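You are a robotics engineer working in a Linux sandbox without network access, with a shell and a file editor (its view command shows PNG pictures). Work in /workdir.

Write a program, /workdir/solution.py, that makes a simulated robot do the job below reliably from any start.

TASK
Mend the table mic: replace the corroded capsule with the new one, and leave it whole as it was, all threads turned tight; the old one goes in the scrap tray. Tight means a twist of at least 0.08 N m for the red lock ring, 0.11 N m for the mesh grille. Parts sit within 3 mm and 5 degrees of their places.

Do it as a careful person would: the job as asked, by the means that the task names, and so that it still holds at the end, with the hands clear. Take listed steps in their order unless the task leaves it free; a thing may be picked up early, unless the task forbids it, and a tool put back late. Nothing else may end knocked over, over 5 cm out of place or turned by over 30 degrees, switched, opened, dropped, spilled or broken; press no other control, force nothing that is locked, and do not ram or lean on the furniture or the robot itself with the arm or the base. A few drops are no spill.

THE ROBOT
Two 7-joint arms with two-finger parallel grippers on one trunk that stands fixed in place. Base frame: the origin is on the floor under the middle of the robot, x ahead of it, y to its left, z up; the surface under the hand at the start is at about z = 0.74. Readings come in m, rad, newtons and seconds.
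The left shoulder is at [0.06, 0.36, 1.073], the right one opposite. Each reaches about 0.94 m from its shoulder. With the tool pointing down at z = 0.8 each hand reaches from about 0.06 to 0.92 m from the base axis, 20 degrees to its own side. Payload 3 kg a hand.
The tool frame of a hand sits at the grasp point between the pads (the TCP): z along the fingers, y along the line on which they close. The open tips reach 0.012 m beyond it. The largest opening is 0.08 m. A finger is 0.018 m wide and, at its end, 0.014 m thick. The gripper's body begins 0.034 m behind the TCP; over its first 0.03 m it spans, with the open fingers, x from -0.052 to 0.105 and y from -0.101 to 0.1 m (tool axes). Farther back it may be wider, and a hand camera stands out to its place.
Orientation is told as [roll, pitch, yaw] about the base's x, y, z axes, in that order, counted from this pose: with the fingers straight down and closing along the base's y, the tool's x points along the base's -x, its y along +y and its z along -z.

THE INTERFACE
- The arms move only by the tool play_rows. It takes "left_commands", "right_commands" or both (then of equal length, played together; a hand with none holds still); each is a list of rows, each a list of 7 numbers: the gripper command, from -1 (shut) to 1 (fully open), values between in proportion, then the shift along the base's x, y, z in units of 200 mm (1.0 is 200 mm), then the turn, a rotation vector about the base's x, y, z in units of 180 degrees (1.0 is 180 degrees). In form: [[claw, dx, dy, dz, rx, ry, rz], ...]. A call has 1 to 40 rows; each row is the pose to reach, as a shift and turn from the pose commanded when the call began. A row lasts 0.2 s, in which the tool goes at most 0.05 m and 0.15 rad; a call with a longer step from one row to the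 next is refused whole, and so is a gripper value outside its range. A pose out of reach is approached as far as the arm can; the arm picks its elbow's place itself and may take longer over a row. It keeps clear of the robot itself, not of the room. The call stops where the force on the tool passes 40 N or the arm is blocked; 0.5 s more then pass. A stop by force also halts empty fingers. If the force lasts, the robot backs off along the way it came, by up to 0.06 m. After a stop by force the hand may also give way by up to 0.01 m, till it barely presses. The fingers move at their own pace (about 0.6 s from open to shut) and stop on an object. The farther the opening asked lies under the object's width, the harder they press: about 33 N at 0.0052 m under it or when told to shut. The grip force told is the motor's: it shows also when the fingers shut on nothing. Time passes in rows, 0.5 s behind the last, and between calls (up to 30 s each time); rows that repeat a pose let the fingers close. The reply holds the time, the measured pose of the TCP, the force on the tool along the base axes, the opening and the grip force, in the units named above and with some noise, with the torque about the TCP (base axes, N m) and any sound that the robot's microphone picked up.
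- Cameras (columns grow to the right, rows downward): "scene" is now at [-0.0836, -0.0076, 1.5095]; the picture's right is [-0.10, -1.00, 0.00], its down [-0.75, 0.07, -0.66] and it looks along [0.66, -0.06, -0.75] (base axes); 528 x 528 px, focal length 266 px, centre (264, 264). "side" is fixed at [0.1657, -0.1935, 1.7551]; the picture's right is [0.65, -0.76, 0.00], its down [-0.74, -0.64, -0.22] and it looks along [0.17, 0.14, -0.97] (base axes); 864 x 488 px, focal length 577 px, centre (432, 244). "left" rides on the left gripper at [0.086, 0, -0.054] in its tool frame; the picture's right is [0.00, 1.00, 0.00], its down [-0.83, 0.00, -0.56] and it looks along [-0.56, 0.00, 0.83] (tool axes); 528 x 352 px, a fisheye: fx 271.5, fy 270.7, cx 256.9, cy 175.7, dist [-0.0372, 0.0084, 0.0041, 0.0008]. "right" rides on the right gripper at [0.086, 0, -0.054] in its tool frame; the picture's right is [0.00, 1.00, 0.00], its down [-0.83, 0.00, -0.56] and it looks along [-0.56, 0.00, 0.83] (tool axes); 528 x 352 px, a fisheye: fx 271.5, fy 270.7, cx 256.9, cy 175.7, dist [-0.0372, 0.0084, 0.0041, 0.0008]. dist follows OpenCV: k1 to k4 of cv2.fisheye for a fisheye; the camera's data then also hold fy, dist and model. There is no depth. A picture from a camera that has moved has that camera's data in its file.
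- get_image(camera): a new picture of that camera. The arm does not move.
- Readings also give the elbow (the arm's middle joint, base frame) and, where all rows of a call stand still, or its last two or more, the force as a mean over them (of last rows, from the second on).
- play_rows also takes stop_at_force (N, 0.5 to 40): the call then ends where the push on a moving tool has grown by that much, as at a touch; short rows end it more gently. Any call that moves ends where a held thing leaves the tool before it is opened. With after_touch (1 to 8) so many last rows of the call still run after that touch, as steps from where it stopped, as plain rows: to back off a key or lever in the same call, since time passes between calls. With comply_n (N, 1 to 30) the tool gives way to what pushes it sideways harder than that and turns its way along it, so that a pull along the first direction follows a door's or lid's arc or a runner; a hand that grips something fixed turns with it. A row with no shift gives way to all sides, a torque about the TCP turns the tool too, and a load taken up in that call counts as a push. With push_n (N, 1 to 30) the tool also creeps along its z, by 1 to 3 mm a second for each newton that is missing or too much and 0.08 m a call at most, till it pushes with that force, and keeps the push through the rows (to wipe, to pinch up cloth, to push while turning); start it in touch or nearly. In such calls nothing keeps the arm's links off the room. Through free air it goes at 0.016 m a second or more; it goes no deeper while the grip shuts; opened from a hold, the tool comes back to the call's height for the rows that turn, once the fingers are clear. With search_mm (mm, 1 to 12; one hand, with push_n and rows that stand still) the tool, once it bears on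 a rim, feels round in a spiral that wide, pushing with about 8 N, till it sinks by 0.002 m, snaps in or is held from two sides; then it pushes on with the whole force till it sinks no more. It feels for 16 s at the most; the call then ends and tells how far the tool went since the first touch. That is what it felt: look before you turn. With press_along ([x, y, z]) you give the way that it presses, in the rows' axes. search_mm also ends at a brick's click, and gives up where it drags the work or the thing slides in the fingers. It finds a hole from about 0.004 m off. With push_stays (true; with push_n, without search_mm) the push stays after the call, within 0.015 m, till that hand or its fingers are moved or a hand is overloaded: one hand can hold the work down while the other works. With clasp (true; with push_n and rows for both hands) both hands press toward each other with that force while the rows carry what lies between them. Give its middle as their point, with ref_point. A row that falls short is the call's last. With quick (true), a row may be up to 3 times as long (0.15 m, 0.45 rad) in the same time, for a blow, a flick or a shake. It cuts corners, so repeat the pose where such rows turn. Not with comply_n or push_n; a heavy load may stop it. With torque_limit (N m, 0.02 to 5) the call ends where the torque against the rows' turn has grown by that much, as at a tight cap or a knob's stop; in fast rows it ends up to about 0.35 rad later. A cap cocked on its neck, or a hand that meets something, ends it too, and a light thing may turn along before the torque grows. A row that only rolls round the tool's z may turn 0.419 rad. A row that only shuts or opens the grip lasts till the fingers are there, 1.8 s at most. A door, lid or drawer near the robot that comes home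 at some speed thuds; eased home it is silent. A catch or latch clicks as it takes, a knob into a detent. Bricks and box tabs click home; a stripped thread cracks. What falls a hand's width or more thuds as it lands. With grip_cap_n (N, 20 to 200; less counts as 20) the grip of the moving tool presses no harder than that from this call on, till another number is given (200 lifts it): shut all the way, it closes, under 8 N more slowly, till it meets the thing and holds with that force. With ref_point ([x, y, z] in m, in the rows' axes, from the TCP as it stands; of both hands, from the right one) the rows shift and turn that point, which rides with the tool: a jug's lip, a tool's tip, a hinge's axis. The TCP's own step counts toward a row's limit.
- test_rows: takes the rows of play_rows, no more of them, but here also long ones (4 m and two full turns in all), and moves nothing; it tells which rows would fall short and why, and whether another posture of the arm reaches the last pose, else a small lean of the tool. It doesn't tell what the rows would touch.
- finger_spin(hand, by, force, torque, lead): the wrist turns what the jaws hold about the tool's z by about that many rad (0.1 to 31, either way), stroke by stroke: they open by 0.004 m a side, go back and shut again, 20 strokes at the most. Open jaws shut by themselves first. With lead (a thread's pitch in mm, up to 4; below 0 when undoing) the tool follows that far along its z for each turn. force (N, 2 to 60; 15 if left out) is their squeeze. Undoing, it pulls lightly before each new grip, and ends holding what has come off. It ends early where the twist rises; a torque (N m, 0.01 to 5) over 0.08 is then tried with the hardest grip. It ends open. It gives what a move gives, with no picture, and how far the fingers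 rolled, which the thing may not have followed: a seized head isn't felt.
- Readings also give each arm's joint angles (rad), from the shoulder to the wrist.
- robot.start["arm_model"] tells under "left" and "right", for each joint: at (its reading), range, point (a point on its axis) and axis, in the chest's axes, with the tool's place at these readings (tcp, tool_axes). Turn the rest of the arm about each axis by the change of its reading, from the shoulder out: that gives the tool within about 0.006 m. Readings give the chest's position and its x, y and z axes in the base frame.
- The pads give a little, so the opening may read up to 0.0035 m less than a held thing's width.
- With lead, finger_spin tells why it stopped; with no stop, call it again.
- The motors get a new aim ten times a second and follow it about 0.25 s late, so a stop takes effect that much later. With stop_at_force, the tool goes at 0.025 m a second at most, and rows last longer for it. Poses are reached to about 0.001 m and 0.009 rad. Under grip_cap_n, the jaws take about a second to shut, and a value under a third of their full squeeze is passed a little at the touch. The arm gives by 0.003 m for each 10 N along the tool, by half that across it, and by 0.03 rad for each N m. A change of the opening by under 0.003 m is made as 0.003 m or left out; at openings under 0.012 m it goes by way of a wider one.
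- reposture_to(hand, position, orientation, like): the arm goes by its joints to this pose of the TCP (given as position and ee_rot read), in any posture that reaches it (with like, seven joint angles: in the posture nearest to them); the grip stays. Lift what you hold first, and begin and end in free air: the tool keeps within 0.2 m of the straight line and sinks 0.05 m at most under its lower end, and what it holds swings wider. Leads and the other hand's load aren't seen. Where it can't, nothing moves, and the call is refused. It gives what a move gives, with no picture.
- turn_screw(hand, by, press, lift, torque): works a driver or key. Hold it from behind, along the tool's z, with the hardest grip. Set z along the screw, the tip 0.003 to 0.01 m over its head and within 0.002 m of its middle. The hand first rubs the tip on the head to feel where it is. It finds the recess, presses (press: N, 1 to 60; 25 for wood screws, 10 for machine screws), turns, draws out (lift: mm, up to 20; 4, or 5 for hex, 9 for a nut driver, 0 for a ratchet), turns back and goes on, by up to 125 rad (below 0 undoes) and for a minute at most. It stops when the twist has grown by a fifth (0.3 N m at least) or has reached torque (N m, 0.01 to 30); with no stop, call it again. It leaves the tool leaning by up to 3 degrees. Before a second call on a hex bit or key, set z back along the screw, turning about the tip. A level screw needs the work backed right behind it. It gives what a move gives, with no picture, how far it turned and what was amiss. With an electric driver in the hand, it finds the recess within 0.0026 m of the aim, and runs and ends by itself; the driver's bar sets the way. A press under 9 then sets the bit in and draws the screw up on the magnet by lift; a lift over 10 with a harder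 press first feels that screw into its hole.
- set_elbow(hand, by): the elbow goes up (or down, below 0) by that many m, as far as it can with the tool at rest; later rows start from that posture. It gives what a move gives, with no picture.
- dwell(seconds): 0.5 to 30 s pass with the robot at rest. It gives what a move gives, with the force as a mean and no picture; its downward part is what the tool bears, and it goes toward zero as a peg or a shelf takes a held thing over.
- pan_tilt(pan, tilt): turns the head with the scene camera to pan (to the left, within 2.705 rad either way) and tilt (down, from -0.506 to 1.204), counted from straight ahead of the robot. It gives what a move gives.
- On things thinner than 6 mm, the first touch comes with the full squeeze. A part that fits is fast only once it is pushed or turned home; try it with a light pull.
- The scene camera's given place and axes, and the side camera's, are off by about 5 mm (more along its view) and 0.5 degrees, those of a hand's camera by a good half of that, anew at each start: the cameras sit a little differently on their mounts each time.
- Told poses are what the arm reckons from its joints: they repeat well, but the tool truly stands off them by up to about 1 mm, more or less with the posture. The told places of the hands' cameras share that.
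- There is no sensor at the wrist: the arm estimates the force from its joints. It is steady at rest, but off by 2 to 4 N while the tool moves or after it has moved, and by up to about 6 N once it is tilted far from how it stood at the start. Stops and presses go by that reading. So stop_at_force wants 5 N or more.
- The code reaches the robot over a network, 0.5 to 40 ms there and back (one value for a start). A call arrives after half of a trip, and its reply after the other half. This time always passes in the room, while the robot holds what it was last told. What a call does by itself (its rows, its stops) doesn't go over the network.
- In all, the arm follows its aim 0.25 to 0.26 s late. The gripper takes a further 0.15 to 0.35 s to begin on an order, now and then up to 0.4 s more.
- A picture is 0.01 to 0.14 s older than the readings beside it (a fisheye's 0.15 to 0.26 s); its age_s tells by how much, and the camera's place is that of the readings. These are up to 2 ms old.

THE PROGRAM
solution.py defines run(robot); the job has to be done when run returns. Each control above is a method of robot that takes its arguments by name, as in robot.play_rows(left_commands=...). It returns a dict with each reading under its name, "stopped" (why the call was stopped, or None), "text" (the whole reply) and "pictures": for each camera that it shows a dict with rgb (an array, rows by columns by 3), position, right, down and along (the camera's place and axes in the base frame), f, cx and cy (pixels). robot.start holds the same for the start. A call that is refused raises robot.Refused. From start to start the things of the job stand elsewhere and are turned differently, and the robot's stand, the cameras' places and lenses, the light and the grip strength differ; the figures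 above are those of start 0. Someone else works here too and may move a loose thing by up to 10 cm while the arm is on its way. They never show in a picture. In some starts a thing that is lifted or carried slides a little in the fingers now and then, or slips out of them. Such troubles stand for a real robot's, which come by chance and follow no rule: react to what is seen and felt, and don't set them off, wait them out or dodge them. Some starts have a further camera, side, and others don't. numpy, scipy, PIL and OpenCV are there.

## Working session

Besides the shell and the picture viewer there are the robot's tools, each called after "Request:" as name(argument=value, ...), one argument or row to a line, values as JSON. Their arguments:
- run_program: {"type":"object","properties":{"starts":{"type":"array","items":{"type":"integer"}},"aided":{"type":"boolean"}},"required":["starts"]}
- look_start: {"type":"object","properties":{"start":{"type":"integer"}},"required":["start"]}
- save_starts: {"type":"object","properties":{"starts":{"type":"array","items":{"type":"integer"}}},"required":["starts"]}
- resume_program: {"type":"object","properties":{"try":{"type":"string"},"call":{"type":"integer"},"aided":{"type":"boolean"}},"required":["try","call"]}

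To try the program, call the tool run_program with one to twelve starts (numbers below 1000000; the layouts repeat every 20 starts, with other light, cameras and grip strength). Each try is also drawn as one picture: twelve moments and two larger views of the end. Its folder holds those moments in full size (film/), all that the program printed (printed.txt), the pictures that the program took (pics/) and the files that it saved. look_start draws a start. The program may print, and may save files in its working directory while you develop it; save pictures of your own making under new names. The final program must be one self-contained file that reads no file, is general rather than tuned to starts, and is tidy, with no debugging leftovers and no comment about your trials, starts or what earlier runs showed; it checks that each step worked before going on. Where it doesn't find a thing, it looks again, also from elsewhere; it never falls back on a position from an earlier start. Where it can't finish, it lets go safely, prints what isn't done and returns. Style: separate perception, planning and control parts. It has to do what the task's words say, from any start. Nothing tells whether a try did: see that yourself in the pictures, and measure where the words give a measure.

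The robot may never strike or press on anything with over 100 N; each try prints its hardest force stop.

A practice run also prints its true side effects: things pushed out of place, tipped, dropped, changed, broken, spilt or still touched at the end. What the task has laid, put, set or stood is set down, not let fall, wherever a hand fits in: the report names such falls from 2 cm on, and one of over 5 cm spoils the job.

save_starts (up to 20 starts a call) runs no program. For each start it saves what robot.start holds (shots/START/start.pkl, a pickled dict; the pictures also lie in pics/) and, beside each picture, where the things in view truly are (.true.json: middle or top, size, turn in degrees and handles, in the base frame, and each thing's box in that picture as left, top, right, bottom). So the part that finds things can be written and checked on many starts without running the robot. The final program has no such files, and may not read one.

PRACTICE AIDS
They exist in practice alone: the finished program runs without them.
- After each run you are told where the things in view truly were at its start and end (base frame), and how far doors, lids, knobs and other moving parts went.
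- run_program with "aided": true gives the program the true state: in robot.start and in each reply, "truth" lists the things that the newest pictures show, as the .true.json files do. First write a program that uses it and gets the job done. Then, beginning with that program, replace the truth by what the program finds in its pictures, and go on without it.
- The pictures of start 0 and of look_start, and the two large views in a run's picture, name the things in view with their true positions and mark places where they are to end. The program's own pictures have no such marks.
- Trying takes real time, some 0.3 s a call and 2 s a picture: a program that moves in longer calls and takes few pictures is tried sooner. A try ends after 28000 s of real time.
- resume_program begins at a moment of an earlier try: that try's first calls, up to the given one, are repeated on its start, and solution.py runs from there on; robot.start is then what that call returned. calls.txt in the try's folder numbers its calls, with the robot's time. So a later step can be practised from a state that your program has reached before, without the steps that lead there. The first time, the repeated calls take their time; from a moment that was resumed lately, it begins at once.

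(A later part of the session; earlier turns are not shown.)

```bash
cd /workdir; cat src/c_percept.py
```

```text
# ======================================================================================
# Perception
# ======================================================================================

def ramp(x, low, high):
    return np.clip((x - low) / (high - low), 0, 1)


def sample(image, pixels):
    """Bilinear look-up of an image at an array of pixels."""
    grid = pixels.reshape(-1, pixels.shape[-2], 2).astype(np.float32)
    values = cv2.remap(image, grid, None, cv2.INTER_LINEAR, borderMode=cv2.BORDER_REPLICATE)
    return values.reshape(pixels.shape[:-1] + image.shape[2:])


class Photo:
    """What is read from a picture's pixels alone: how well they match each colour, and edges."""

    def __init__(self, rgb):
        rgb = rgb.astype(np.float32)
        height, width = rgb.shape[:2]
        self.size = np.array([width, height])
        rgb *= 90 / max(np.median(rgb[height // 8:-height // 3, width // 5:-width // 5]), 10)
        white = np.median(rgb[-height // 25:, width // 4:-width // 4], axis=(0, 1)) + 10
        rgb *= np.clip(white.mean() / white, 0.8, 1.25)
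        self.image = cv2.GaussianBlur(rgb, (0, 0), 0.7)
        soft = cv2.GaussianBlur(rgb, (0, 0), 1.1)
        dx, dy = cv2.Sobel(soft, -1, 1, 0) / 8, cv2.Sobel(soft, -1, 0, 1) / 8
        self.tensor = np.dstack([(dx * dx).sum(2), (dx * dy).sum(2), (dy * dy).sum(2)])
        r, g, b = np.moveaxis(soft, 2, 0)
        warm, red, light = (r - b) / (r + b + 12), (r - g) / (r + g + 12), (r + g + b) / 3
        plain = ramp(warm, -0.19, -0.11) * ramp(warm, 0.2, 0.1)
        yellow = ramp(red, 0.3, 0.2)
        self.colours = {
            "blue": ramp(warm, -0.09, -0.17),
            "gold": ramp(warm, 0.22, 0.42) * yellow * ramp(light, 25, 40),
            "wood": ramp(warm, 0.05, 0.15) * ramp(warm, 0.5, 0.38) * yellow * ramp(light, 55, 80),
            "olive": ramp(warm, -0.02, 0.08) * yellow * ramp(light, 110, 75),
            "red": ramp(red, 0.08, 0.2) * ramp(g - b, 0.5 * (r - g), 0.3 * (r - g) - 1e-3),
            "dark": ramp(warm, -0.22, -0.12) * ramp(warm, 0.3, 0.18) * ramp(light, 100, 65),
            "grey": plain * ramp(light, 35, 55),
        }

    def edge_strength(self, pixels, normals):
        """0 to 1: how clearly an edge runs across the normal at each pixel."""
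        xx, xy, yy = np.moveaxis(sample(self.tensor, pixels), -1, 0)
        across = np.maximum(xx * normals[..., 0] ** 2 + 2 * xy * normals[..., 0] * normals[..., 1]
                            + yy * normals[..., 1] ** 2, 0)
        return np.sqrt(across) / (np.sqrt(across) + 6) * (across / (xx + yy + 1e-3)) ** 2

    def nearest_edges(self, pixels, normals, reach):
        """For each pixel, the offset along its normal of the best edge within reach, and a weight."""
        step = 0.25
        offsets = np.arange(-reach - 1, reach + 1.01, step)
        line = pixels[:, None] + normals[:, None] * offsets[:, None]
        along = (normals[:, ::-1] * [-1, 1])[:, None]
        profile = sum(sample(self.image, line + k * along) for k in (-1.3, 0, 1.3)) / 3
        slope = np.linalg.norm(profile[:, 4:] - profile[:, :-4], axis=2)
        offsets, inner = offsets[3:-3], slope[:, 1:-1]
        merit = inner * (inner >= slope[:, 2:]) * (inner >= slope[:, :-2]) * np.exp(-0.5 * (offsets / reach) ** 2)
        rows, best = np.arange(len(pixels)), merit.argmax(1)
        level_ = 0.75 * inner[rows, best][:, None]
        crest = np.maximum(inner - level_, 0) * (np.abs(offsets - offsets[best][:, None]) <= 1)
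        found = (crest * offsets).sum(1) / (crest.sum(1) + 1e-9)
        return found, ramp(inner[rows, best], 2, 12) * (merit[rows, best] > 0)


class View:
    """A picture with its camera's place, and the hands that may stand in the way."""

    def __init__(self, picture, hands=(), error=np.zeros(6), photo=None):
        self.picture, self.hands, self.error = picture, hands, error
        self.photo = photo or Photo(picture["rgb"])
        told = Rotation.from_matrix(np.array([picture[k] for k in ("right", "down", "along")]).T).as_matrix()
        self.eye = picture["position"] + told @ error[:3]
        self.axes = told @ rotation(error[3:])
        self.focal = np.array([picture["f"], picture.get("fy", picture["f"])])
        self.centre = np.array([picture["cx"], picture["cy"]])
        self.height_doubt = 0.5 * MM if error.any() else 5 * MM

    def corrected(self, by):
        return View(self.picture, self.hands, self.error + by, self.photo)

    def _image_radius(self, angle):
        if self.picture.get("model") != "fisheye":
            return np.tan(np.minimum(angle, 1.5))
        return angle * np.polyval([*self.picture["dist"][::-1], 1], angle ** 2)

    def project(self, points):
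        local = (points - self.eye) @ self.axes
        off_axis = np.hypot(local[..., 0], local[..., 1]) + 1e-12
        scale = self._image_radius(np.arctan2(off_axis, local[..., 2])) / off_axis
        return self.centre + self.focal * local[..., :2] * scale[..., None]

    def on_plane(self, pixels, z):
        """Where the rays of pixels meet the level plane at height z."""
        flat = (pixels - self.centre) / self.focal
        angles = np.linspace(0, 1.45, 400)
        angle = np.interp(np.linalg.norm(flat, axis=-1, keepdims=True), self._image_radius(angles), angles)
        rays = np.concatenate([unit(flat) * np.sin(angle), np.cos(angle)], -1) @ self.axes.T
        return self.eye + rays * (z - self.eye[2]) / np.minimum(rays[..., 2:], -1e-3)

    def pixel_size(self, point):
        return np.linalg.norm(point - self.eye) / self.focal[0]

    def shows(self, points, bodies=()):
        pixels = self.project(points)
        seen = ((pixels > 4) & (pixels < self.photo.size - 5)).all(-1)
        for blocker in (*self.hands, *bodies):
            seen[seen] = ~blocker.hides(points[seen], self.eye)
        return seen

    def outline(self, body, bodies, spacing=3.0):
        """The visible outline of a body: its points, and its normals in the picture."""
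        points, tangents = body.outline(self.eye, spacing * self.pixel_size(body.middle))
        seen = self.shows(points, bodies)
        points, tangents = points[seen], tangents[seen]
        along = unit(self.project(points + 1e-5 * tangents) - self.project(points))
        return points, along[:, ::-1] * [1, -1]

    def likeness(self, bodies, shifts, others=()):
        """How well the bodies, moved together by each of the shifts, explain edges and colours."""
        edges, colours = [], []
        for body in bodies:
            points, normals = self.outline(body, [*bodies, *others], 4.0)
            if len(points):
                edges.append(self.photo.edge_strength(self.project(points + shifts[:, None]), normals))
            points, names = body.skin(self.eye, max(5 * self.pixel_size(body.middle), body.shape.radius / 5))
            seen = self.shows(points, [*bodies, *others])
            for name in set(names[seen]):
                pixels = self.project(points[seen & (names == name)] + shifts[:, None])
                colours.append(sample(self.photo.colours[name], pixels))
        if not colours or sum(e.shape[1] for e in edges) < 12:
            return np.zeros(len(shifts))
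        return np.hstack(edges).mean(1) * (0.25 + 0.75 * np.hstack(colours).mean(1))


def fit(scene, sigma, reaches=(3, 2, 1.5, 1.5)):
    """Adjusts parameters, 0 +- sigma at first, till the outlines of a scene lie on its pictures' edges.

    scene(x) lists (view, bodies to fit, other bodies in the way).
    Returns x and the share of the outlines that found an edge.
    """
    sigma = np.asarray(sigma, float)
    x = np.zeros(len(sigma))
    for reach in reaches:
        marks, weights = [], []
        for i, (view, bodies, others) in enumerate(scene(x)):
            for j, body in enumerate(bodies):
                points, normals = view.outline(body, [*bodies, *others])
                if len(points):
                    pixels = view.project(points)
                    offsets, weight = view.photo.nearest_edges(pixels, normals, reach)
                    marks.append((i, j, body.axis, points - body.base, normals, (pixels * normals).sum(1) + offsets))
                    weights.append(weight)
        if not marks:
            return x, 0.0

        def misfit(x):
            moved, gaps = scene(x), []
            for i, j, axis, points, normals, edge in marks:
                view, body = moved[i][0], moved[i][1][j]
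                pixels = view.project(body.base + points @ swing(axis, body.axis).T)
                gaps.append((pixels * normals).sum(1) - edge)
            return np.concatenate(gaps)

        gaps, weights = misfit(x), np.concatenate(weights)
        slopes = np.stack([(misfit(x + d) - gaps) / 1e-6 for d in 1e-6 * np.eye(len(x))], 1)
        change = np.zeros(len(x))
        for _ in range(6):
            trust = weights / (1 + ((gaps + slopes @ change) / (0.35 * reach)) ** 2) ** 2
            change = -np.linalg.solve(slopes.T @ (slopes * trust[:, None]) + np.diag(sigma ** -2),
                                      slopes.T @ (trust * gaps) + x / sigma ** 2)
        x = x + change
    return x, np.mean((weights > 0.2) & (np.abs(gaps + slopes @ change) < 0.8))
```

```bash
cd /workdir; cat src/c_qfind.py
```

```text
def square(reach, step):
    """Level shifts on a square grid."""
    ticks = step * np.arange(-round(reach / step), round(reach / step) + 1)
    return np.array([(x, y, 0.0) for x in ticks for y in ticks])


def top_view(view, colour, centre, reach, cell):
    """A colour map laid onto the level plane through centre; returns it and its cells' places."""
    ticks = np.arange(-reach, reach, cell)
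    places = centre + np.stack([*np.meshgrid(ticks, ticks), np.zeros((len(ticks),) * 2)], -1)
    pixels = view.project(places)
    inside = ((pixels > 0) & (pixels < view.photo.size - 1)).all(-1)
    return sample(view.photo.colours[colour], pixels) * inside, places


def patches(mask, smallest):
    """The connected patches of a mask, largest first, as masks."""
    _, labels, stats, _ = cv2.connectedComponentsWithStats(mask.astype(np.uint8))
    areas = stats[1:, cv2.CC_STAT_AREA]
    return [labels == i + 1 for i in np.argsort(-areas)[:8] if areas[i] >= smallest]


def find_slabs(view, colour, centre, reach, cell):
    """The rectangles that coloured patches cover on a level plane, largest first."""
    share, places = top_view(view, colour, centre, reach, cell)
    mask = cv2.morphologyEx((share > 0.5).astype(np.uint8), cv2.MORPH_OPEN, np.ones((3, 3)))
    for patch in patches(mask, (0.04 / cell) ** 2):
        (x, y), size, angle = cv2.minAreaRect(places[patch][:, :2].astype(np.float32))
        heading = angle * DEG + (size[0] > size[1]) * np.pi / 2
        if patch.sum() * cell ** 2 > 0.55 * size[0] * size[1]:
            yield Slab([x, y, centre[2]], (heading + np.pi / 2) % np.pi - np.pi / 2, np.sort(size) / 2)


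def find_board(view, height):
    slabs = find_slabs(view, "blue", np.array([0.55, 0.0, height]), 0.75, 3 * MM)
    return next((slab for slab in slabs if 0.12 < slab.half[0] < 0.2 and 0.24 < slab.half[1] < 0.36), None)


def find_tray(view, bench):
    for slab in find_slabs(view, "red", bench.board.centre + UP * bench.TRAY_RIM * 0.7, 0.45, 1.5 * MM):
        surplus = slab.half - bench.TRAY_HALF
        if (surplus > -4 * MM).all() and (surplus < 10 * MM).all() and bench.board.margin(slab.centre) > -0.12:
            return Slab(slab.centre, slab.heading, bench.TRAY_HALF)
    return None


def find_mic(view, bench, others=()):
    """The middle of the mic's foot, a dark disc on the blue board, or None."""
    cell = 2.5 * MM
    dark, places = top_view(view, "dark", bench.board.centre, 0.42, cell)
    blue, _ = top_view(view, "blue", bench.board.centre, 0.42, cell)
    radius = np.hypot(*np.mgrid[-28:29, -28:29]) * cell
    disc, rim = (radius < 0.053) & (radius > 0.03), (radius > 0.058) & (radius < 0.07)
    merit = cv2.filter2D(dark, -1, disc / disc.sum()) * cv2.filter2D(blue, -1, rim / rim.sum())
    merit *= bench.board.margin(places) > -0.02
    guesses = [places.reshape(-1, 3)[merit.argmax()]] + ([] if bench.mic is None else [bench.mic])
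    rated = []
    for guess, rise in itertools.product(guesses, (0,) if view.error.any() else np.arange(-15, 16, 5) * MM):
        guess = view.on_plane(view.project(guess), guess[2] + rise)
        shifts = square(12 * MM, 1.3 * view.pixel_size(guess))
        likeness = view.likeness(bench.stack(guess), shifts, others)
        rated.append((likeness.max(), guess + shifts[likeness.argmax()]))
    likeness, guess = max(rated, key=lambda pair: pair[0])
    x, share = fit(lambda x: [(view, bench.stack(guess + x), others)], [3 * MM, 3 * MM, view.height_doubt])
    NOTE("mic", likeness, share, x)
    expected = bench.mic is not None and apart(guess + x, bench.mic) < 4 * MM
    return guess + x if likeness > 0.2 and share > (0.35 if expected else 0.45) else None


def resting_axes(name):
    """The ways in which a thing can rest on a level top."""
    if name not in PARTS:
        return [UP]
    slope = PARTS[name].slope
    lying = [level(heading) * np.cos(slope) + UP * np.sin(slope) for heading in np.arange(0, TURN, 12 * DEG)]
    return [UP] + ([] if name == "grille" else [-UP]) + lying


def coloured_spots(view, bench, name, colour):
    """Pixels in the middle of patches of a colour that no known thing accounts for."""
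    mask = cv2.morphologyEx((view.photo.colours[colour] > 0.5).astype(np.uint8), cv2.MORPH_OPEN, np.ones((3, 3)))
    places = view.on_plane(np.stack([columns, rows], 1), bench.board.centre[2])
    keep = bench.board.margin(places) > (0.004 if colour == "grey" else -0.2)
    keep &= bench.before_leaflet(places) > -0.01
    if bench.tray and colour == "red":
        keep &= bench.tray.margin(view.on_plane(np.stack([columns, rows], 1), bench.tray.centre[2])) < -0.008
    keep[keep] = view.shows(places[keep], bench.bodies(but=name))
    mask[rows[~keep], columns[~keep]] = 0
    spots = []
    for patch in patches(mask, 12):
        spot = np.argwhere(patch).mean(0)[::-1]
        area = patch.sum() * view.pixel_size(view.on_plane(spot, bench.board.centre[2])) ** 2
        size = area / (2 * SHAPES[name].radius * SHAPES[name].height)
        if 0.12 < size < 5:
            spots.append((abs(np.log(size)), spot))
    return [spot for _, spot in sorted(spots, key=lambda pair: pair[0])[:3]]


def refine(view, body, others):
    """Fits a resting thing closely to the picture; returns it with its likeness and the share of edges found."""
    turns = np.zeros((2, 3)) if body.stands else np.array([UP, np.cross(UP, body.axis)])

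    def moved(x):
        return body.moved(x[:3], x[3:] @ turns)

    x, share = fit(lambda x: [(view, [moved(x)], others)], [3 * MM, 3 * MM, view.height_doubt / 3, 0.15, 0.01])
    return moved(x), view.likeness([moved(x)], np.zeros((1, 3)), others)[0], share


def find_thing(view, bench, name):
    """A loose thing that rests on the board or the table, or None."""
    colour = PARTS[name].colour if name in PARTS else "wood"
    others = bench.bodies(but=name)
    guesses = [bench.loose[name]] if name in bench.loose else []
    for spot in coloured_spots(view, bench, name, colour):
        place = view.on_plane(spot, bench.board.centre[2] + 0.01)
        for axis in resting_axes(name):
            body = Body(name, place, axis)
            body = body.moved(UP * (bench.ground(place) - body.lowest))
            points, colours = body.skin(view.eye, body.shape.radius / 4)
            if (colours == colour).any():
                middle = points[colours == colour].mean(0)
                guesses.append(body.moved(view.on_plane(spot, middle[2]) - middle))
    rated = []
    for body in guesses:
        shifts = square(0.45 * body.shape.radius, max(1.3 * view.pixel_size(body.middle), body.shape.radius / 18))
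        near = [other for other in others if apart(other.middle, body.middle) < 0.2]
        likeness = view.likeness([body], shifts, near)
        rated.append((likeness.max(), body.moved(shifts[likeness.argmax()])))
    fitted = [refine(view, body, others) for _, body in sorted(rated, key=lambda pair: -pair[0])[:4]]
    if not fitted:
        return None
    body, likeness, share = max(fitted, key=lambda entry: entry[1] * entry[2])
    NOTE(name, likeness, share, [(round(float(l * s), 2), b.axis.round(1).tolist()) for b, l, s in fitted])
    return body if likeness > 0.2 and share > 0.5 else None


def height_on_mic(view, bench, name):
    """How far over its seat a part sits squarely on the mic, or None if it does not."""
    others = [body for body in bench.stack() if body.name != name]
    rises = np.arange(-2, 45, 0.5) * MM
    rated = [(view.likeness([bench.seated(name, group.mean())], np.outer(group - group.mean(), UP), others), group)
             for group in np.array_split(rises, 8)]
    likeness, rise = max((row.max(), group[row.argmax()]) for row, group in rated)
    x, share = fit(lambda x: [(view, [bench.seated(name, rise).moved(x)], others)], [0.3 * MM, 0.3 * MM, 2 * MM])
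    NOTE("on mic", name, likeness, share, (rise + x[2]) * 1000, x * 1000)
    return rise + x[2] if likeness > 0.22 and share > 0.5 else None


def mic_is_lifted(view, bench, lift, held):
    """Whether the mic's foot has come up along with the hand."""
    rises = np.arange(-1 * MM, lift + 2 * MM, 1 * MM)
    shifts = np.vstack([square(1.5 * MM, 0.75 * MM) + UP * rise for rise in rises])
    likeness = view.likeness([Body("mic", bench.mic)], shifts, [held])
    NOTE("lifted", likeness.max(), shifts[likeness.argmax()] * 1000)
    return shifts[likeness.argmax(), 2] > lift / 3


def calibrate(views, mics, bench):
    """From views of the mic, finds how a hand camera sits off its told place, and where the mic is.

    Returns None if the views do not agree.
    """
    system = np.vstack([np.hstack([np.eye(3), -view.axes]) for view in views])
    first = np.linalg.lstsq(system, np.concatenate(mics), rcond=None)[0]
    mic, error = first[:3], np.r_[first[3:], 0, 0, 0]
    wobble = [0.15 * MM if abs(view.hands[0].pose.angles[1]) < 5 * DEG else 0.4 * MM for view in views]

    def scene(x):
        return [(view.corrected(error + x[:6] + np.r_[own, 0, 0, 0]), bench.stack(mic + x[6:9]), ())
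                for view, own in zip(views, x[9:].reshape(-1, 3))]

    x, share = fit(scene, [3 * MM] * 3 + [0.3 * DEG] * 3 + [3 * MM] * 3 + list(np.repeat(wobble, 3)), (3, 2, 2, 1.5, 1.5))
    NOTE("calibration", (error + x[:6]) * 1000, mic + x[6:9], share, np.abs(x[9:]).max() * 1000)
    if share < 0.55 or np.abs(x[9:]).max() > 1.5 * MM or np.abs(system @ first - np.concatenate(mics)).max() > 5 * MM:
        return None
    return error + x[:6], mic + x[6:9]


def find_in_hand(own, other, pinch, body, stack):
    """Looks for a held part that may have slid and tipped between the pads.

    Returns it as the holding hand's view and the other view each place it, and its likeness.
    """
    ticks = np.arange(-15, 16) * 0.8 * MM
    slides = ticks[:, None, None] * unit(np.cross(pinch, UP)) + ticks[:, None] * UP
    shifts = (slides[..., None, :] + np.outer([-0.7, 0, 0.7], pinch) * MM).reshape(-1, 3)
    rated = []
    for tip in np.arange(-28, 29, 4) * DEG:
        tipped = body.moved(np.zeros(3), pinch * tip)
        near, far = (view.likeness([tipped], shifts, stack).reshape(len(ticks), -1, 3).max(2) for view in (own, other))
        likeness = np.sqrt(cv2.dilate(near, np.ones((7, 5))) * far)
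        likeness *= 1 - 6 * np.linalg.norm(slides, axis=-1) - 0.2 * abs(tip)
        best = slides.reshape(-1, 3)[likeness.argmax()]
        near *= (np.abs(slides - best)[..., 2] < 2 * MM) & (apart(slides, best) < 3 * MM)
        rated.append((tipped.moved(slides.reshape(-1, 3)[near.argmax()]), tipped.moved(best), likeness.max()))
    return max(rated, key=lambda entry: entry[2])


def sight_mating(view, bench, mic, body, pinch, leeway):
    """Fits the mic and a held part to one view; returns the part's offset from the mic, its axis and the edge share."""
    frame = np.array([pinch, np.cross(UP, pinch), UP])

    def scene(x):
        part = body.moved(x[6:9] @ frame, x[9:] @ frame[:2])
        return [(view.corrected(np.r_[0, 0, 0, x[:3]]), [*bench.stack(mic + x[3:6]), part], ())]

    sigma = [0.15 * DEG] * 3 + [1.5 * MM] * 3 + [leeway * MM, 2 * MM, 2 * MM, 2 * DEG, leeway * DEG]
    x, share = fit(scene, sigma, (2.5, 2, 1.5, 1.5))
    DRAW(scene(x))
    bodies = scene(x)[0][1]
    return bodies[-1].base - bodies[0].base, bodies[-1].axis, share


def measure_mating(own, other, bench, pose, body):
    """Places a held part and the mic against each other, by the holding hand's view and another.

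    A picture tells little of depth, so each view is trusted only across its line of sight.
    Returns the mic's place and the part, or None.
    """
    mics = [find_mic(view, bench, [body]) for view in (own, other)]
    if mics[0] is None or mics[1] is None:
        return None
    across = np.array([unit(np.cross(UP, body.base - view.eye)) for view in (own, other)])
    shift = across[0] * ((mics[0] - mics[1]) @ across[0]) + UP * (bench.mic - mics[1])[2]
    other, mics[1] = other.corrected(np.r_[shift @ other.axes, 0, 0, 0]), mics[1] + shift
    pinch, leeway = pose.axes[:, 1], 0.01 if PARTS[body.name].squash else 1
    *parts, likeness = find_in_hand(own, other, pinch, body, bench.stack(mics[1]))
    offsets, axes, shares = map(np.array, zip(*[sight_mating(view, bench, mic, part, pinch, leeway)
                                                for view, mic, part in zip((own, other), mics, parts)]))
    NOTE("mating", likeness, shares, offsets.ravel() * 1000, (mics[0] - mics[1]) * 1000)
    if likeness < 0.15 or shares.mean() < 0.4:
        return None
    offset, axis = (np.r_[np.linalg.solve(across[:, :2], (across * seen).sum(1)), seen[1, 2]] for seen in (offsets, axes))
    return mics[1], Body(body.name, mics[1] + offset, axis)
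```

```bash
cd /workdir; cat src/c_rplan.py src/d_control.py
```

```text
# ======================================================================================
# Planning
# ======================================================================================

Plan = namedtuple("Plan", ["arm", "poses", "opening"])

HOVER = 55 * MM  # how far the hand stands back from a thing while it looks at it
LEEWAY = 15 * MM  # how much wider than a thing the fingers open


def strain(arm, pose):
    """How awkward a pose is for an arm: about 0 when it is easy, 1 at the end of its reach."""
    upper_arm, forearm_length, wrist_offset, hand_length = 0.327, 0.393, 0.088, 0.207
    x, _, z = pose.axes.T
    flange = pose.position - hand_length * z - arm.shoulder
    back = -level(heading_of(flange))
    for _ in range(2):
        wrist = flange + wrist_offset * back
        span = np.linalg.norm(wrist)
        dip = np.arccos(np.clip((span ** 2 + forearm_length ** 2 - upper_arm ** 2) / (2 * span * forearm_length), 0, 1))
        below = unit(wrist * wrist[2] / span ** 2 - UP)
        forearm = np.cos(dip - 0.1) * wrist / span + np.sin(dip - 0.1) * below
        back = unit(z * (forearm @ z) - forearm)
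    bend = z @ (np.cos(dip - 0.1) * below - np.sin(dip - 0.1) * wrist / span)
    roll = np.arctan2(np.cross(x, back) @ z, x @ back)
    roll += TURN * np.round((pose.yaw - heading_of(flange) - roll) / TURN)
    to_limit = min(roll - arm.roll_range[0], arm.roll_range[1] - roll)
    return max(abs(span - 0.46) / 0.25, 1 - bend / 0.5, 1.1 - to_limit)


def cheapest(rated):
    """The items of (cost, item) pairs, from the cheapest on."""
    return [item for _, item in sorted(rated, key=lambda pair: pair[0])]


def yaws(arm, position, step, through=0.0):
    """Evenly spaced yaws that the wrist allows at a position."""
    low, high = arm.yaw_range(position, 0.1)
    return through + step * np.arange(np.ceil((low - through) / step), (high - through) / step)


def backed_off(pose, distance=HOVER):
    return pose.shifted(-distance * pose.axes[:, 2])


def grip_pose(body, yaw, pitch=0.0):
    """The pose that grips a part and leaves its lower end free."""
    axes = Pose(body.base, yaw, pitch).axes
    if abs(axes[:, 1] @ body.axis) > 0.7:
        return Pose(body.middle, yaw, pitch)
    if body.axis[2] < -0.5:
        return Pose(body.base + UP * (Hand.extent(axes, -UP) - 0.7 * body.shape.height), yaw, pitch)
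    return Pose(body.point(PARTS[body.name].free + Hand.extent(axes, -body.axis)), yaw, pitch)


def gripped(body, pose):
    """How a part lies in the tool frame once the pads have centred it, and its width there."""
    held = body.in_tool(pose)
    by_its_ends = abs(held.axis[1]) > 0.7
    axis = unit(held.axis * ([0, 1, 0] if by_its_ends else [1, 0, 1]))
    width = body.shape.height if by_its_ends else PARTS[body.name].width
    return Body(body.name, held.middle * [1, 0, 1] - axis * body.shape.height / 2, axis), width


class Obstacles:
    """All that a hand has to keep clear of."""

    MARGINS = np.array([1.5, 2, 1.5, 2, 7, 10]) * MM
    GROUND_MARGINS = np.array([0.5, 2, 0.5, 2, 4, 10]) * MM
    TRUNK_FRONT = 0.05

    def __init__(self, bench, bodies, hands=()):
        self.bench = bench
        self.things = np.vstack([body.cloud() for body in bodies] + [bench.tray_cloud(), np.zeros(3)])
        self.hands = np.vstack([hand.cloud() for hand in hands] + [np.zeros(3)])

    def clearance(self, pose, opening, held=None):
        """The least room left round a hand and its load; negative if there is too little."""
        hand = Hand(pose, opening)
        corners = hand.corners()
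        if ((corners[..., 2] - self.bench.ground(corners, 8 * MM)).min(1) < self.GROUND_MARGINS).any():
            return -1.0
        gaps = [(hand.distances(self.things) - self.MARGINS).min(), hand.distances(self.hands).min() - 20 * MM,
                self.bench.before_leaflet(corners).min() - 10 * MM, corners[..., 0].min() - self.TRUNK_FRONT]
        if held:
            gaps.append(held.in_base(pose).distance(self.things).min() - 2 * MM)
        return min(gaps)

    def allow(self, poses, opening, held=None, room=0.0):
        path = poses[:1] + between(poses, 0.025, 0.2)
        return all(self.clearance(pose, opening, held) >= room for pose in path[::-1])


class Planner:
    """Proposes plans, best first: the poses of a step, from the one at which it begins."""

    def __init__(self, bench, arms):
        self.bench, self.arms = bench, arms

    def safe_height(self, pose, held):
        """The height of the TCP at which hand and load pass over everything."""
        lowest = Hand(pose, Hand.WIDEST).corners()[..., 2].min()
        if held:
            lowest = min(lowest, held.in_base(pose).lowest)
        return pose.position[2] - lowest + self.bench.top() + 22 * MM

    def from_above(self, pose, held=None):
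        return [pose.at_height(max(pose.position[2], self.safe_height(pose, held))), pose]

    def routes(self, arm, goal):
        """Ways to a goal: up, across and down."""
        start = arm.aim
        if start.is_near(goal, 15 * MM, 15 * DEG):
            yield [goal]
            return
        obstacles = Obstacles(self.bench, [], [other.hand for other in self.arms if other is not arm])
        room = min(0, obstacles.clearance(self.from_above(start, arm.held)[0], Hand.WIDEST) - 1 * MM)
        upright = [Pose(pose.position, pose.yaw) for pose in (start, goal)]
        for stops in ([start, goal], [start, *upright, goal]):
            height = max(self.safe_height(pose, arm.held) for pose in [start, *between(stops, 1, 0.2)])
            route = [pose.at_height(max(height, pose.position[2])) for pose in stops]
            if obstacles.allow(route, Hand.WIDEST, room=room):
                yield route + [goal]

    def looks(self, arms, target, distance, yaw, pitch):
        """Poses for a picture of a place, as near to the wanted yaw and pitch as may be."""
        obstacles, rated = Obstacles(self.bench, self.bench.bodies()), []
        for arm, less in itertools.product(arms, np.arange(0, 1.01, 1 / 3)):
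            for choice in yaws(arm, target, 20 * DEG, yaw):
                pose = Hand.looking_at(target, distance, choice, pitch * (1 - less))
                pose = self.from_above(pose)[0]
                effort = strain(arm, pose)
                if effort < 0.97:
                    rated.append((effort ** 4 + less + 2 * abs(choice - yaw), Plan(arm, [pose], Hand.WIDEST)))
        return (plan for plan in cheapest(rated) if obstacles.allow(plan.poses, plan.opening))

    def grasps(self, arms, body, obstacles, turns, pitches):
        """Grasps of a loose part at some pitches and, if it lies, at some turns from its heading."""
        rated = []
        for arm, pitch in itertools.product(arms, pitches):
            choices = yaws(arm, body.middle, 15 * DEG) if body.stands else np.concatenate(
                [yaws(arm, body.middle, TURN, heading_of(body.axis) + turn) for turn in turns])
            for yaw in choices:
                pose = grip_pose(body, yaw, pitch)
                floor = self.bench.ground(Hand(pose, 0.05).corners()[:4], 8 * MM).max()
                pose = pose.at_height(max(pose.position[2], floor + Hand.extent(pose.axes, -UP) + 1.8 * MM))
                effort = max(strain(arm, pose), strain(arm, backed_off(pose)))
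                if effort < 0.97:
                    skew = 0 if body.stands else abs(np.sin(2 * (yaw - heading_of(body.axis))))
                    away = 0 if arm.aim.is_near(backed_off(pose), 15 * MM, 4 * DEG) else 0.25
                    cost = effort ** 4 + 1.5 * abs(pitch - pitches[0]) + skew + away + 0.05 * abs(yaw - arm.aim.yaw)
                    rated.append((cost + 0.6 * arms.index(arm), (arm, pose)))
        for leeway, room in ((LEEWAY, 4 * MM), (0.6 * LEEWAY, 0)):
            for arm, pose in cheapest(rated):
                across = abs(pose.axes[:, 1] @ body.axis)
                span = across * body.shape.height + np.sqrt(1 - across ** 2) * 2 * body.shape.radius
                opening = min(span + leeway, Hand.WIDEST)
                if obstacles.allow([*self.from_above(backed_off(pose)), pose], opening, room=room) \
                        and obstacles.allow(self.from_above(pose), opening, room=room):
                    yield Plan(arm, [backed_off(pose), pose], opening)

    def grasps_to_carry(self, arms, body):
        turns = (np.arange(4)[:, None] * 90 + [0, -14, 14]).ravel() * DEG
        obstacles = Obstacles(self.bench, self.bench.bodies(but=body.name))
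        return self.grasps(arms, body, obstacles, turns, np.array([0, 12, -12, 24, 34]) * DEG)

    def grasps_to_mount(self, arms, body):
        """Grasps from which the part can be put on the mic without being set down in between."""
        if body.axis[2] < -0.5:
            return
        pitches = np.array([0, 12, -12, 24] if body.stands else [34, 28, 22, 16]) * DEG
        obstacles = Obstacles(self.bench, self.bench.bodies(but=body.name))
        for plan in self.grasps(arms, body, obstacles, [0.0], pitches):
            if next(self.mountings(plan.arm, *gripped(body, plan.poses[-1])), None):
                yield plan

    def lies_well(self, arms, body):
        """Whether a part could be picked up for mounting from here, even after rolling a little."""
        rolled = [body.moved(np.zeros(3), UP * turn) for turn in (0, -0.3, 0.3)]
        return all(next(self.grasps_to_mount(arms, place), None) for place in rolled)

    def mountings(self, arm, held, width):
        """Ways to lower a held part onto the mic."""
        bench, rated = self.bench, []
        seat = bench.seated(held.name).base
        for yaw in yaws(arm, seat, 15 * DEG):
            poses = [carrying(held, base, yaw) for base in (bench.hover_place(), seat)]
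            effort = max(strain(arm, pose) for pose in poses)
            tilt = angle_between(poses[0].axes[:, 2], -UP)
            if effort < 0.95 and (tilt < 0.5 or arm.sign * poses[0].axes[1, 2] < -0.3):
                rated.append((effort ** 4 + 0.3 * abs(yaw + arm.sign * min(tilt * 1.4, 1.5)), poses))
        obstacles = Obstacles(bench, [bench.stack()[0]] + [b for b in bench.loose.values() if b.name != held.name])
        for hover, home in cheapest(rated):
            if obstacles.allow([hover, home, backed_off(home)], width + LEEWAY, room=-1.5 * MM):
                yield Plan(arm, [hover, home, backed_off(home)], None)

    def watchings(self, arm, plan):
        """Poses from which an arm sees the other one's mounting from the side."""
        bench, rated = self.bench, []
        hands = [Hand(pose, plan.arm.hand.opening) for pose in plan.poses]
        target = bench.hover_place() - UP * 25 * MM
        marks = bench.hover_place() + np.array([(0, 0, -12), *[15 * level(a) for a in range(6)]]) * MM
        for yaw, pitch, distance in itertools.product(yaws(arm, target, 15 * DEG), (-42, -32, -20, -5),
                                                      (0.18, 0.21, 0.24, 0.27, 0.3)):
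            if arm.sign * np.sin(yaw) < -0.3:
                pose = Hand.looking_at(target, distance, yaw, pitch * DEG)
                hidden = hands[0].hides(marks, pose.to_base(Hand.CAMERA)).mean()
                effort, across = strain(arm, pose), abs(np.sin(yaw - plan.poses[0].yaw))
                if effort < 0.95 and across > 0.4:
                    rated.append((effort ** 4 + hidden + 5 * distance / across + pitch / 200, pose))
        obstacles = Obstacles(bench, bench.bodies(), hands)
        return (Plan(arm, [pose], Hand.WIDEST) for pose in cheapest(rated)
                if obstacles.allow(self.from_above(pose), Hand.WIDEST, room=2 * MM))

    def settings_down(self, arm, spots, suits=lambda body: True):
        """Ways to set a held part down, as it was picked up, at one of some (cost, place) pairs."""
        bench, held, rated = self.bench, arm.held, []
        for cost, spot in spots:
            for yaw in yaws(arm, spot, 30 * DEG, bench.board.heading):
                pose = Pose(spot, yaw, *arm.held_lean)
                body = held.in_base(pose)
                pose = pose.shifted((spot - body.middle) * [1, 1, 0] + UP * (bench.ground(spot) - body.lowest))
                effort = max(strain(arm, pose), strain(arm, backed_off(pose)))
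                if effort < 0.95:
                    rated.append((cost + 4 * effort ** 4 + 0.1 * abs(yaw - arm.aim.yaw), pose))
        obstacles, opening = Obstacles(bench, bench.bodies()), arm.held_width + LEEWAY
        for pose in cheapest(rated):
            poses = self.from_above(pose.shifted(UP * 2 * MM), held)
            if obstacles.allow(poses, opening, held, 5 * MM) and suits(held.in_base(pose)) \
                    and obstacles.allow([poses[1], backed_off(pose)], opening):
                yield Plan(arm, [poses[0], pose], None)

    def free_spots(self, name):
        """Places on the board, each with a cost for being in the way."""
        bench = self.bench
        spots = bench.board.grid(0.025, 0.045)
        cost = 2 * apart(spots, bench.mic) + 1.5 * ramp(bench.board.local(spots)[:, 0], 0.07, 0.16)
        cost += 10 * ramp(bench.tray.margin(spots), -0.05, -0.03)
        if name != "new capsule":
            cost += 3 * ramp(bench.mic[1] - spots[:, 1], -0.08, 0.02)
        things = [(body.name, body.middle) for body in [bench.stack()[0], *bench.loose.values()]]
        for other, place in things + [("tray", bench.tray.centre)]:
            room = 0.15 if {name, other} & {"mic", "grille", "new capsule"} else 0.085
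            cost += (room / (apart(spots, place) + 1e-3)) ** 4
        return [(cost[i], spots[i]) for i in np.argsort(cost)[:80]]


# ======================================================================================
# Control
# ======================================================================================

class Arm:
    """One arm: turns poses into rows and keeps track of what it was told, holds and reads."""

    MAX_ROWS = 40

    def __init__(self, robot, side, sounds):
        self.robot, self.side, self.sounds = robot, side, sounds
        self.sign = 1 if side == "left" else -1
        self.reply = robot.start
        model = robot.start["arm_model"][side]
        chest = np.array(robot.start["chest axes"]).T
        self.shoulder = robot.start["chest position"] + chest @ model["point"][0]
        self.roll_range = np.sort(self.sign * np.array(model["range"][6]))
        self.home = Pose(self.shoulder + [0.36, self.sign * 0.15, 0.02], 0.0)
        self.camera_error, self.position_error = np.zeros(6), np.zeros(3)
        self.opening = Hand.WIDEST
        self.held, self.held_width, self.held_lean = None, 0.0, np.zeros(2)
        position = np.array(self.read("position"))
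        self.aim = Pose(position, heading_of(position - self.shoulder) + self.sign * self.read("joint angles")[6])
        self.aim = self.pose

    def read(self, name):
        return self.reply[f"{self.side}_{name}"]

    @property
    def pose(self):
        axes = Rotation.from_euler("xyz", self.read("ee_rot")).as_matrix() @ FINGERS_DOWN
        return Pose.of(self.read("position") - self.position_error, axes, self.aim.yaw)

    @property
    def hand(self):
        return Hand(self.pose, self.read("width"))

    @property
    def load(self):
        return self.held.in_base(self.pose)

    def correct_position(self, error):
        """Takes off all further readings how far the arm misjudges its place."""
        self.position_error = self.position_error + error
        self.aim = self.aim.shifted(-error)

    def yaw_range(self, position, margin):
        """The yaws that the wrist allows at a position."""
        return heading_of(position - self.shoulder) + self.roll_range + [margin, -margin]

    def picture(self):
        picture = self.robot.get_image(camera=self.side)["pictures"][self.side]
        return {**picture, "position": picture["position"] - self.position_error}

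    def _rows(self, path):
        rows, last = [], np.zeros(3)
        for pose, opening in path:
            turn = Rotation.from_matrix(pose.axes @ self.aim.axes.T).as_rotvec()
            last = min((turn + k * TURN * unit(turn) for k in (0, -1, 1)), key=lambda t: np.linalg.norm(t - last))
            row = 2 * opening / Hand.WIDEST - 1, *(pose.position - self.aim.position) / 0.2, *last / np.pi
            rows.append([float(value) for value in row])
        return {f"{self.side}_commands": rows}

    def _steady(self, poses):
        return [(pose, self.opening) for pose in poses]

    def _play(self, path, **options):
        """Plays rows of (pose, opening); returns why they were stopped, or None."""
        while path:
            piece = path[:self.MAX_ROWS]
            self.reply = self.robot.play_rows(**self._rows(piece), **options)
            self.sounds += re.findall(r"snap|pop|crack", " ".join(re.findall(r"heard.*", self.reply["text"])))
            stopped, short = self.reply["stopped"], "out of reach" in self.reply["text"]
            self.aim, self.opening = piece[-1]
            if stopped or short:
                axes = self.pose.axes
                self.aim = min((pose for pose, _ in piece), key=lambda pose: np.linalg.norm(pose.axes - axes))
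                self.aim = self.pose
            if self.held and not self.feels(self.held.name, self.held_width):
                name, self.held = self.held.name, None
                raise Setback(f"the {name} slipped out of the fingers")
            if short:
                raise Setback(f"the {self.side} hand fell short of a pose")
            if stopped and "left the tool" not in stopped:
                return stopped
            path = path[int(re.search(r"row (\d+)", stopped)[1]) if stopped else len(piece):]
        return None

    def reaches(self, poses):
        path = self._steady(between([self.aim, *poses], 0.25, 0.6))
        try:
            return len(path) <= self.MAX_ROWS and "short" not in self.robot.test_rows(**self._rows(path))["text"]
        except self.robot.Refused:
            return False

    def go(self, *poses, step=0.04, rest=0, learn=0.3):
        """Moves through free air and rests for some rows; learns a share of how far it ends off its aim."""
        path = []
        for start, end in zip([self.aim, *poses], poses):
            if end is poses[-1] or not start.is_near(end, 0.5 * MM, 0.5 * DEG):
                path += path[-1:] + between([start, end], step, 0.14)
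        stopped = self._play(self._steady(path + path[-1:] * rest))
        if stopped:
            raise Setback(f"the {self.side} hand was {stopped}")
        self.aim = self.aim.toward(self.pose, learn)

    def settle(self, goal):
        """Comes to rest at a nearby pose as exactly as the joints allow."""
        for _ in range(3):
            if apart(self.pose.position, goal.position) < 0.45 * MM and self.pose.is_near(goal, 1 * MM, 0.5 * DEG):
                return
            self.go(goal, step=0.008, rest=2, learn=0.7)

    def feel(self, goal, force=7.0, step=5 * MM):
        """Moves until it meets something; returns whether it did."""
        return bool(self._play(self._steady(between([self.aim, goal], step, 0.05)), stop_at_force=force))

    def touch(self, goal, step=5 * MM):
        """Like feel, but makes sure that a stop was no whim of the force reading."""
        for _ in range(4):
            start = self.aim
            if not self.feel(goal, step=step):
                return False
            if start.is_near(self.aim, 1.5 * MM, 1):
                break
            step = min(step, 1.5 * MM)
        return True

    def set_opening(self, opening):
        """Opens or shuts the fingers, and lets go of what they held; returns the width reached."""
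        self.held = None
        if abs(min(opening, Hand.WIDEST) - self.opening) > 1 * MM:
            self._play([(self.aim, min(opening, Hand.WIDEST))])
        return self.read("width")

    def feels(self, name, width):
        """Whether the fingers bear on something as wide as a part."""
        doubt = 3.5 * MM + (PARTS[name].squash or 0)
        return abs(self.read("width") - width) < doubt and self.read("gripper_force") > 0.35

    def shut_on(self, name, width=None):
        """Grips a part, gently if it is soft, and makes sure that it is there."""
        part, before = PARTS[name], self.opening
        width = width or part.width
        self.set_opening(width - part.squash if part.squash else 0)
        if part.squash:
            self._play(self._steady([self.aim] * 2))
        if not self.feels(name, width):
            self.set_opening(before)
            raise Setback(f"the fingers did not close on the {name}")

    def hold(self, held):
        """Takes note of a part, given in the tool frame, that the fingers have shut on."""
        self.held, self.held_width, self.held_lean = held, self.read("width"), self.aim.angles[1:]

    def roll_back(self, pose, opening):
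        """Opens, and rolls to a pose on the same upright axis."""
        start = pose.yawed(self.aim.yaw)
        path = [self.aim, *between([self.aim, start], 5 * MM, 0.05), *between([start, pose], 1, 0.41)]
        if self._play([(p, opening) for p in path]):
            raise Setback(f"the {self.side} hand met something while it rolled back")

    def twist(self, pose, rate, **options):
        """Rolls to a pose on the same upright axis by rate a row; returns whether it was stopped."""
        start = pose.yawed(self.aim.yaw)
        path = between([self.aim, start], 5 * MM, 0.05) + between([start, pose], 1, rate)
        return bool(self._play(self._steady(path), **options))

    def torque(self):
        """The twist on the resting hand about the upright."""
        return self.read("wrist_torque")[2]

    def release_twist(self, opening):
        """Opens the fingers without moving the arm; returns the twist that they bore."""
        loaded = self.torque()
        self.set_opening(opening)
        return loaded - self.torque()
```

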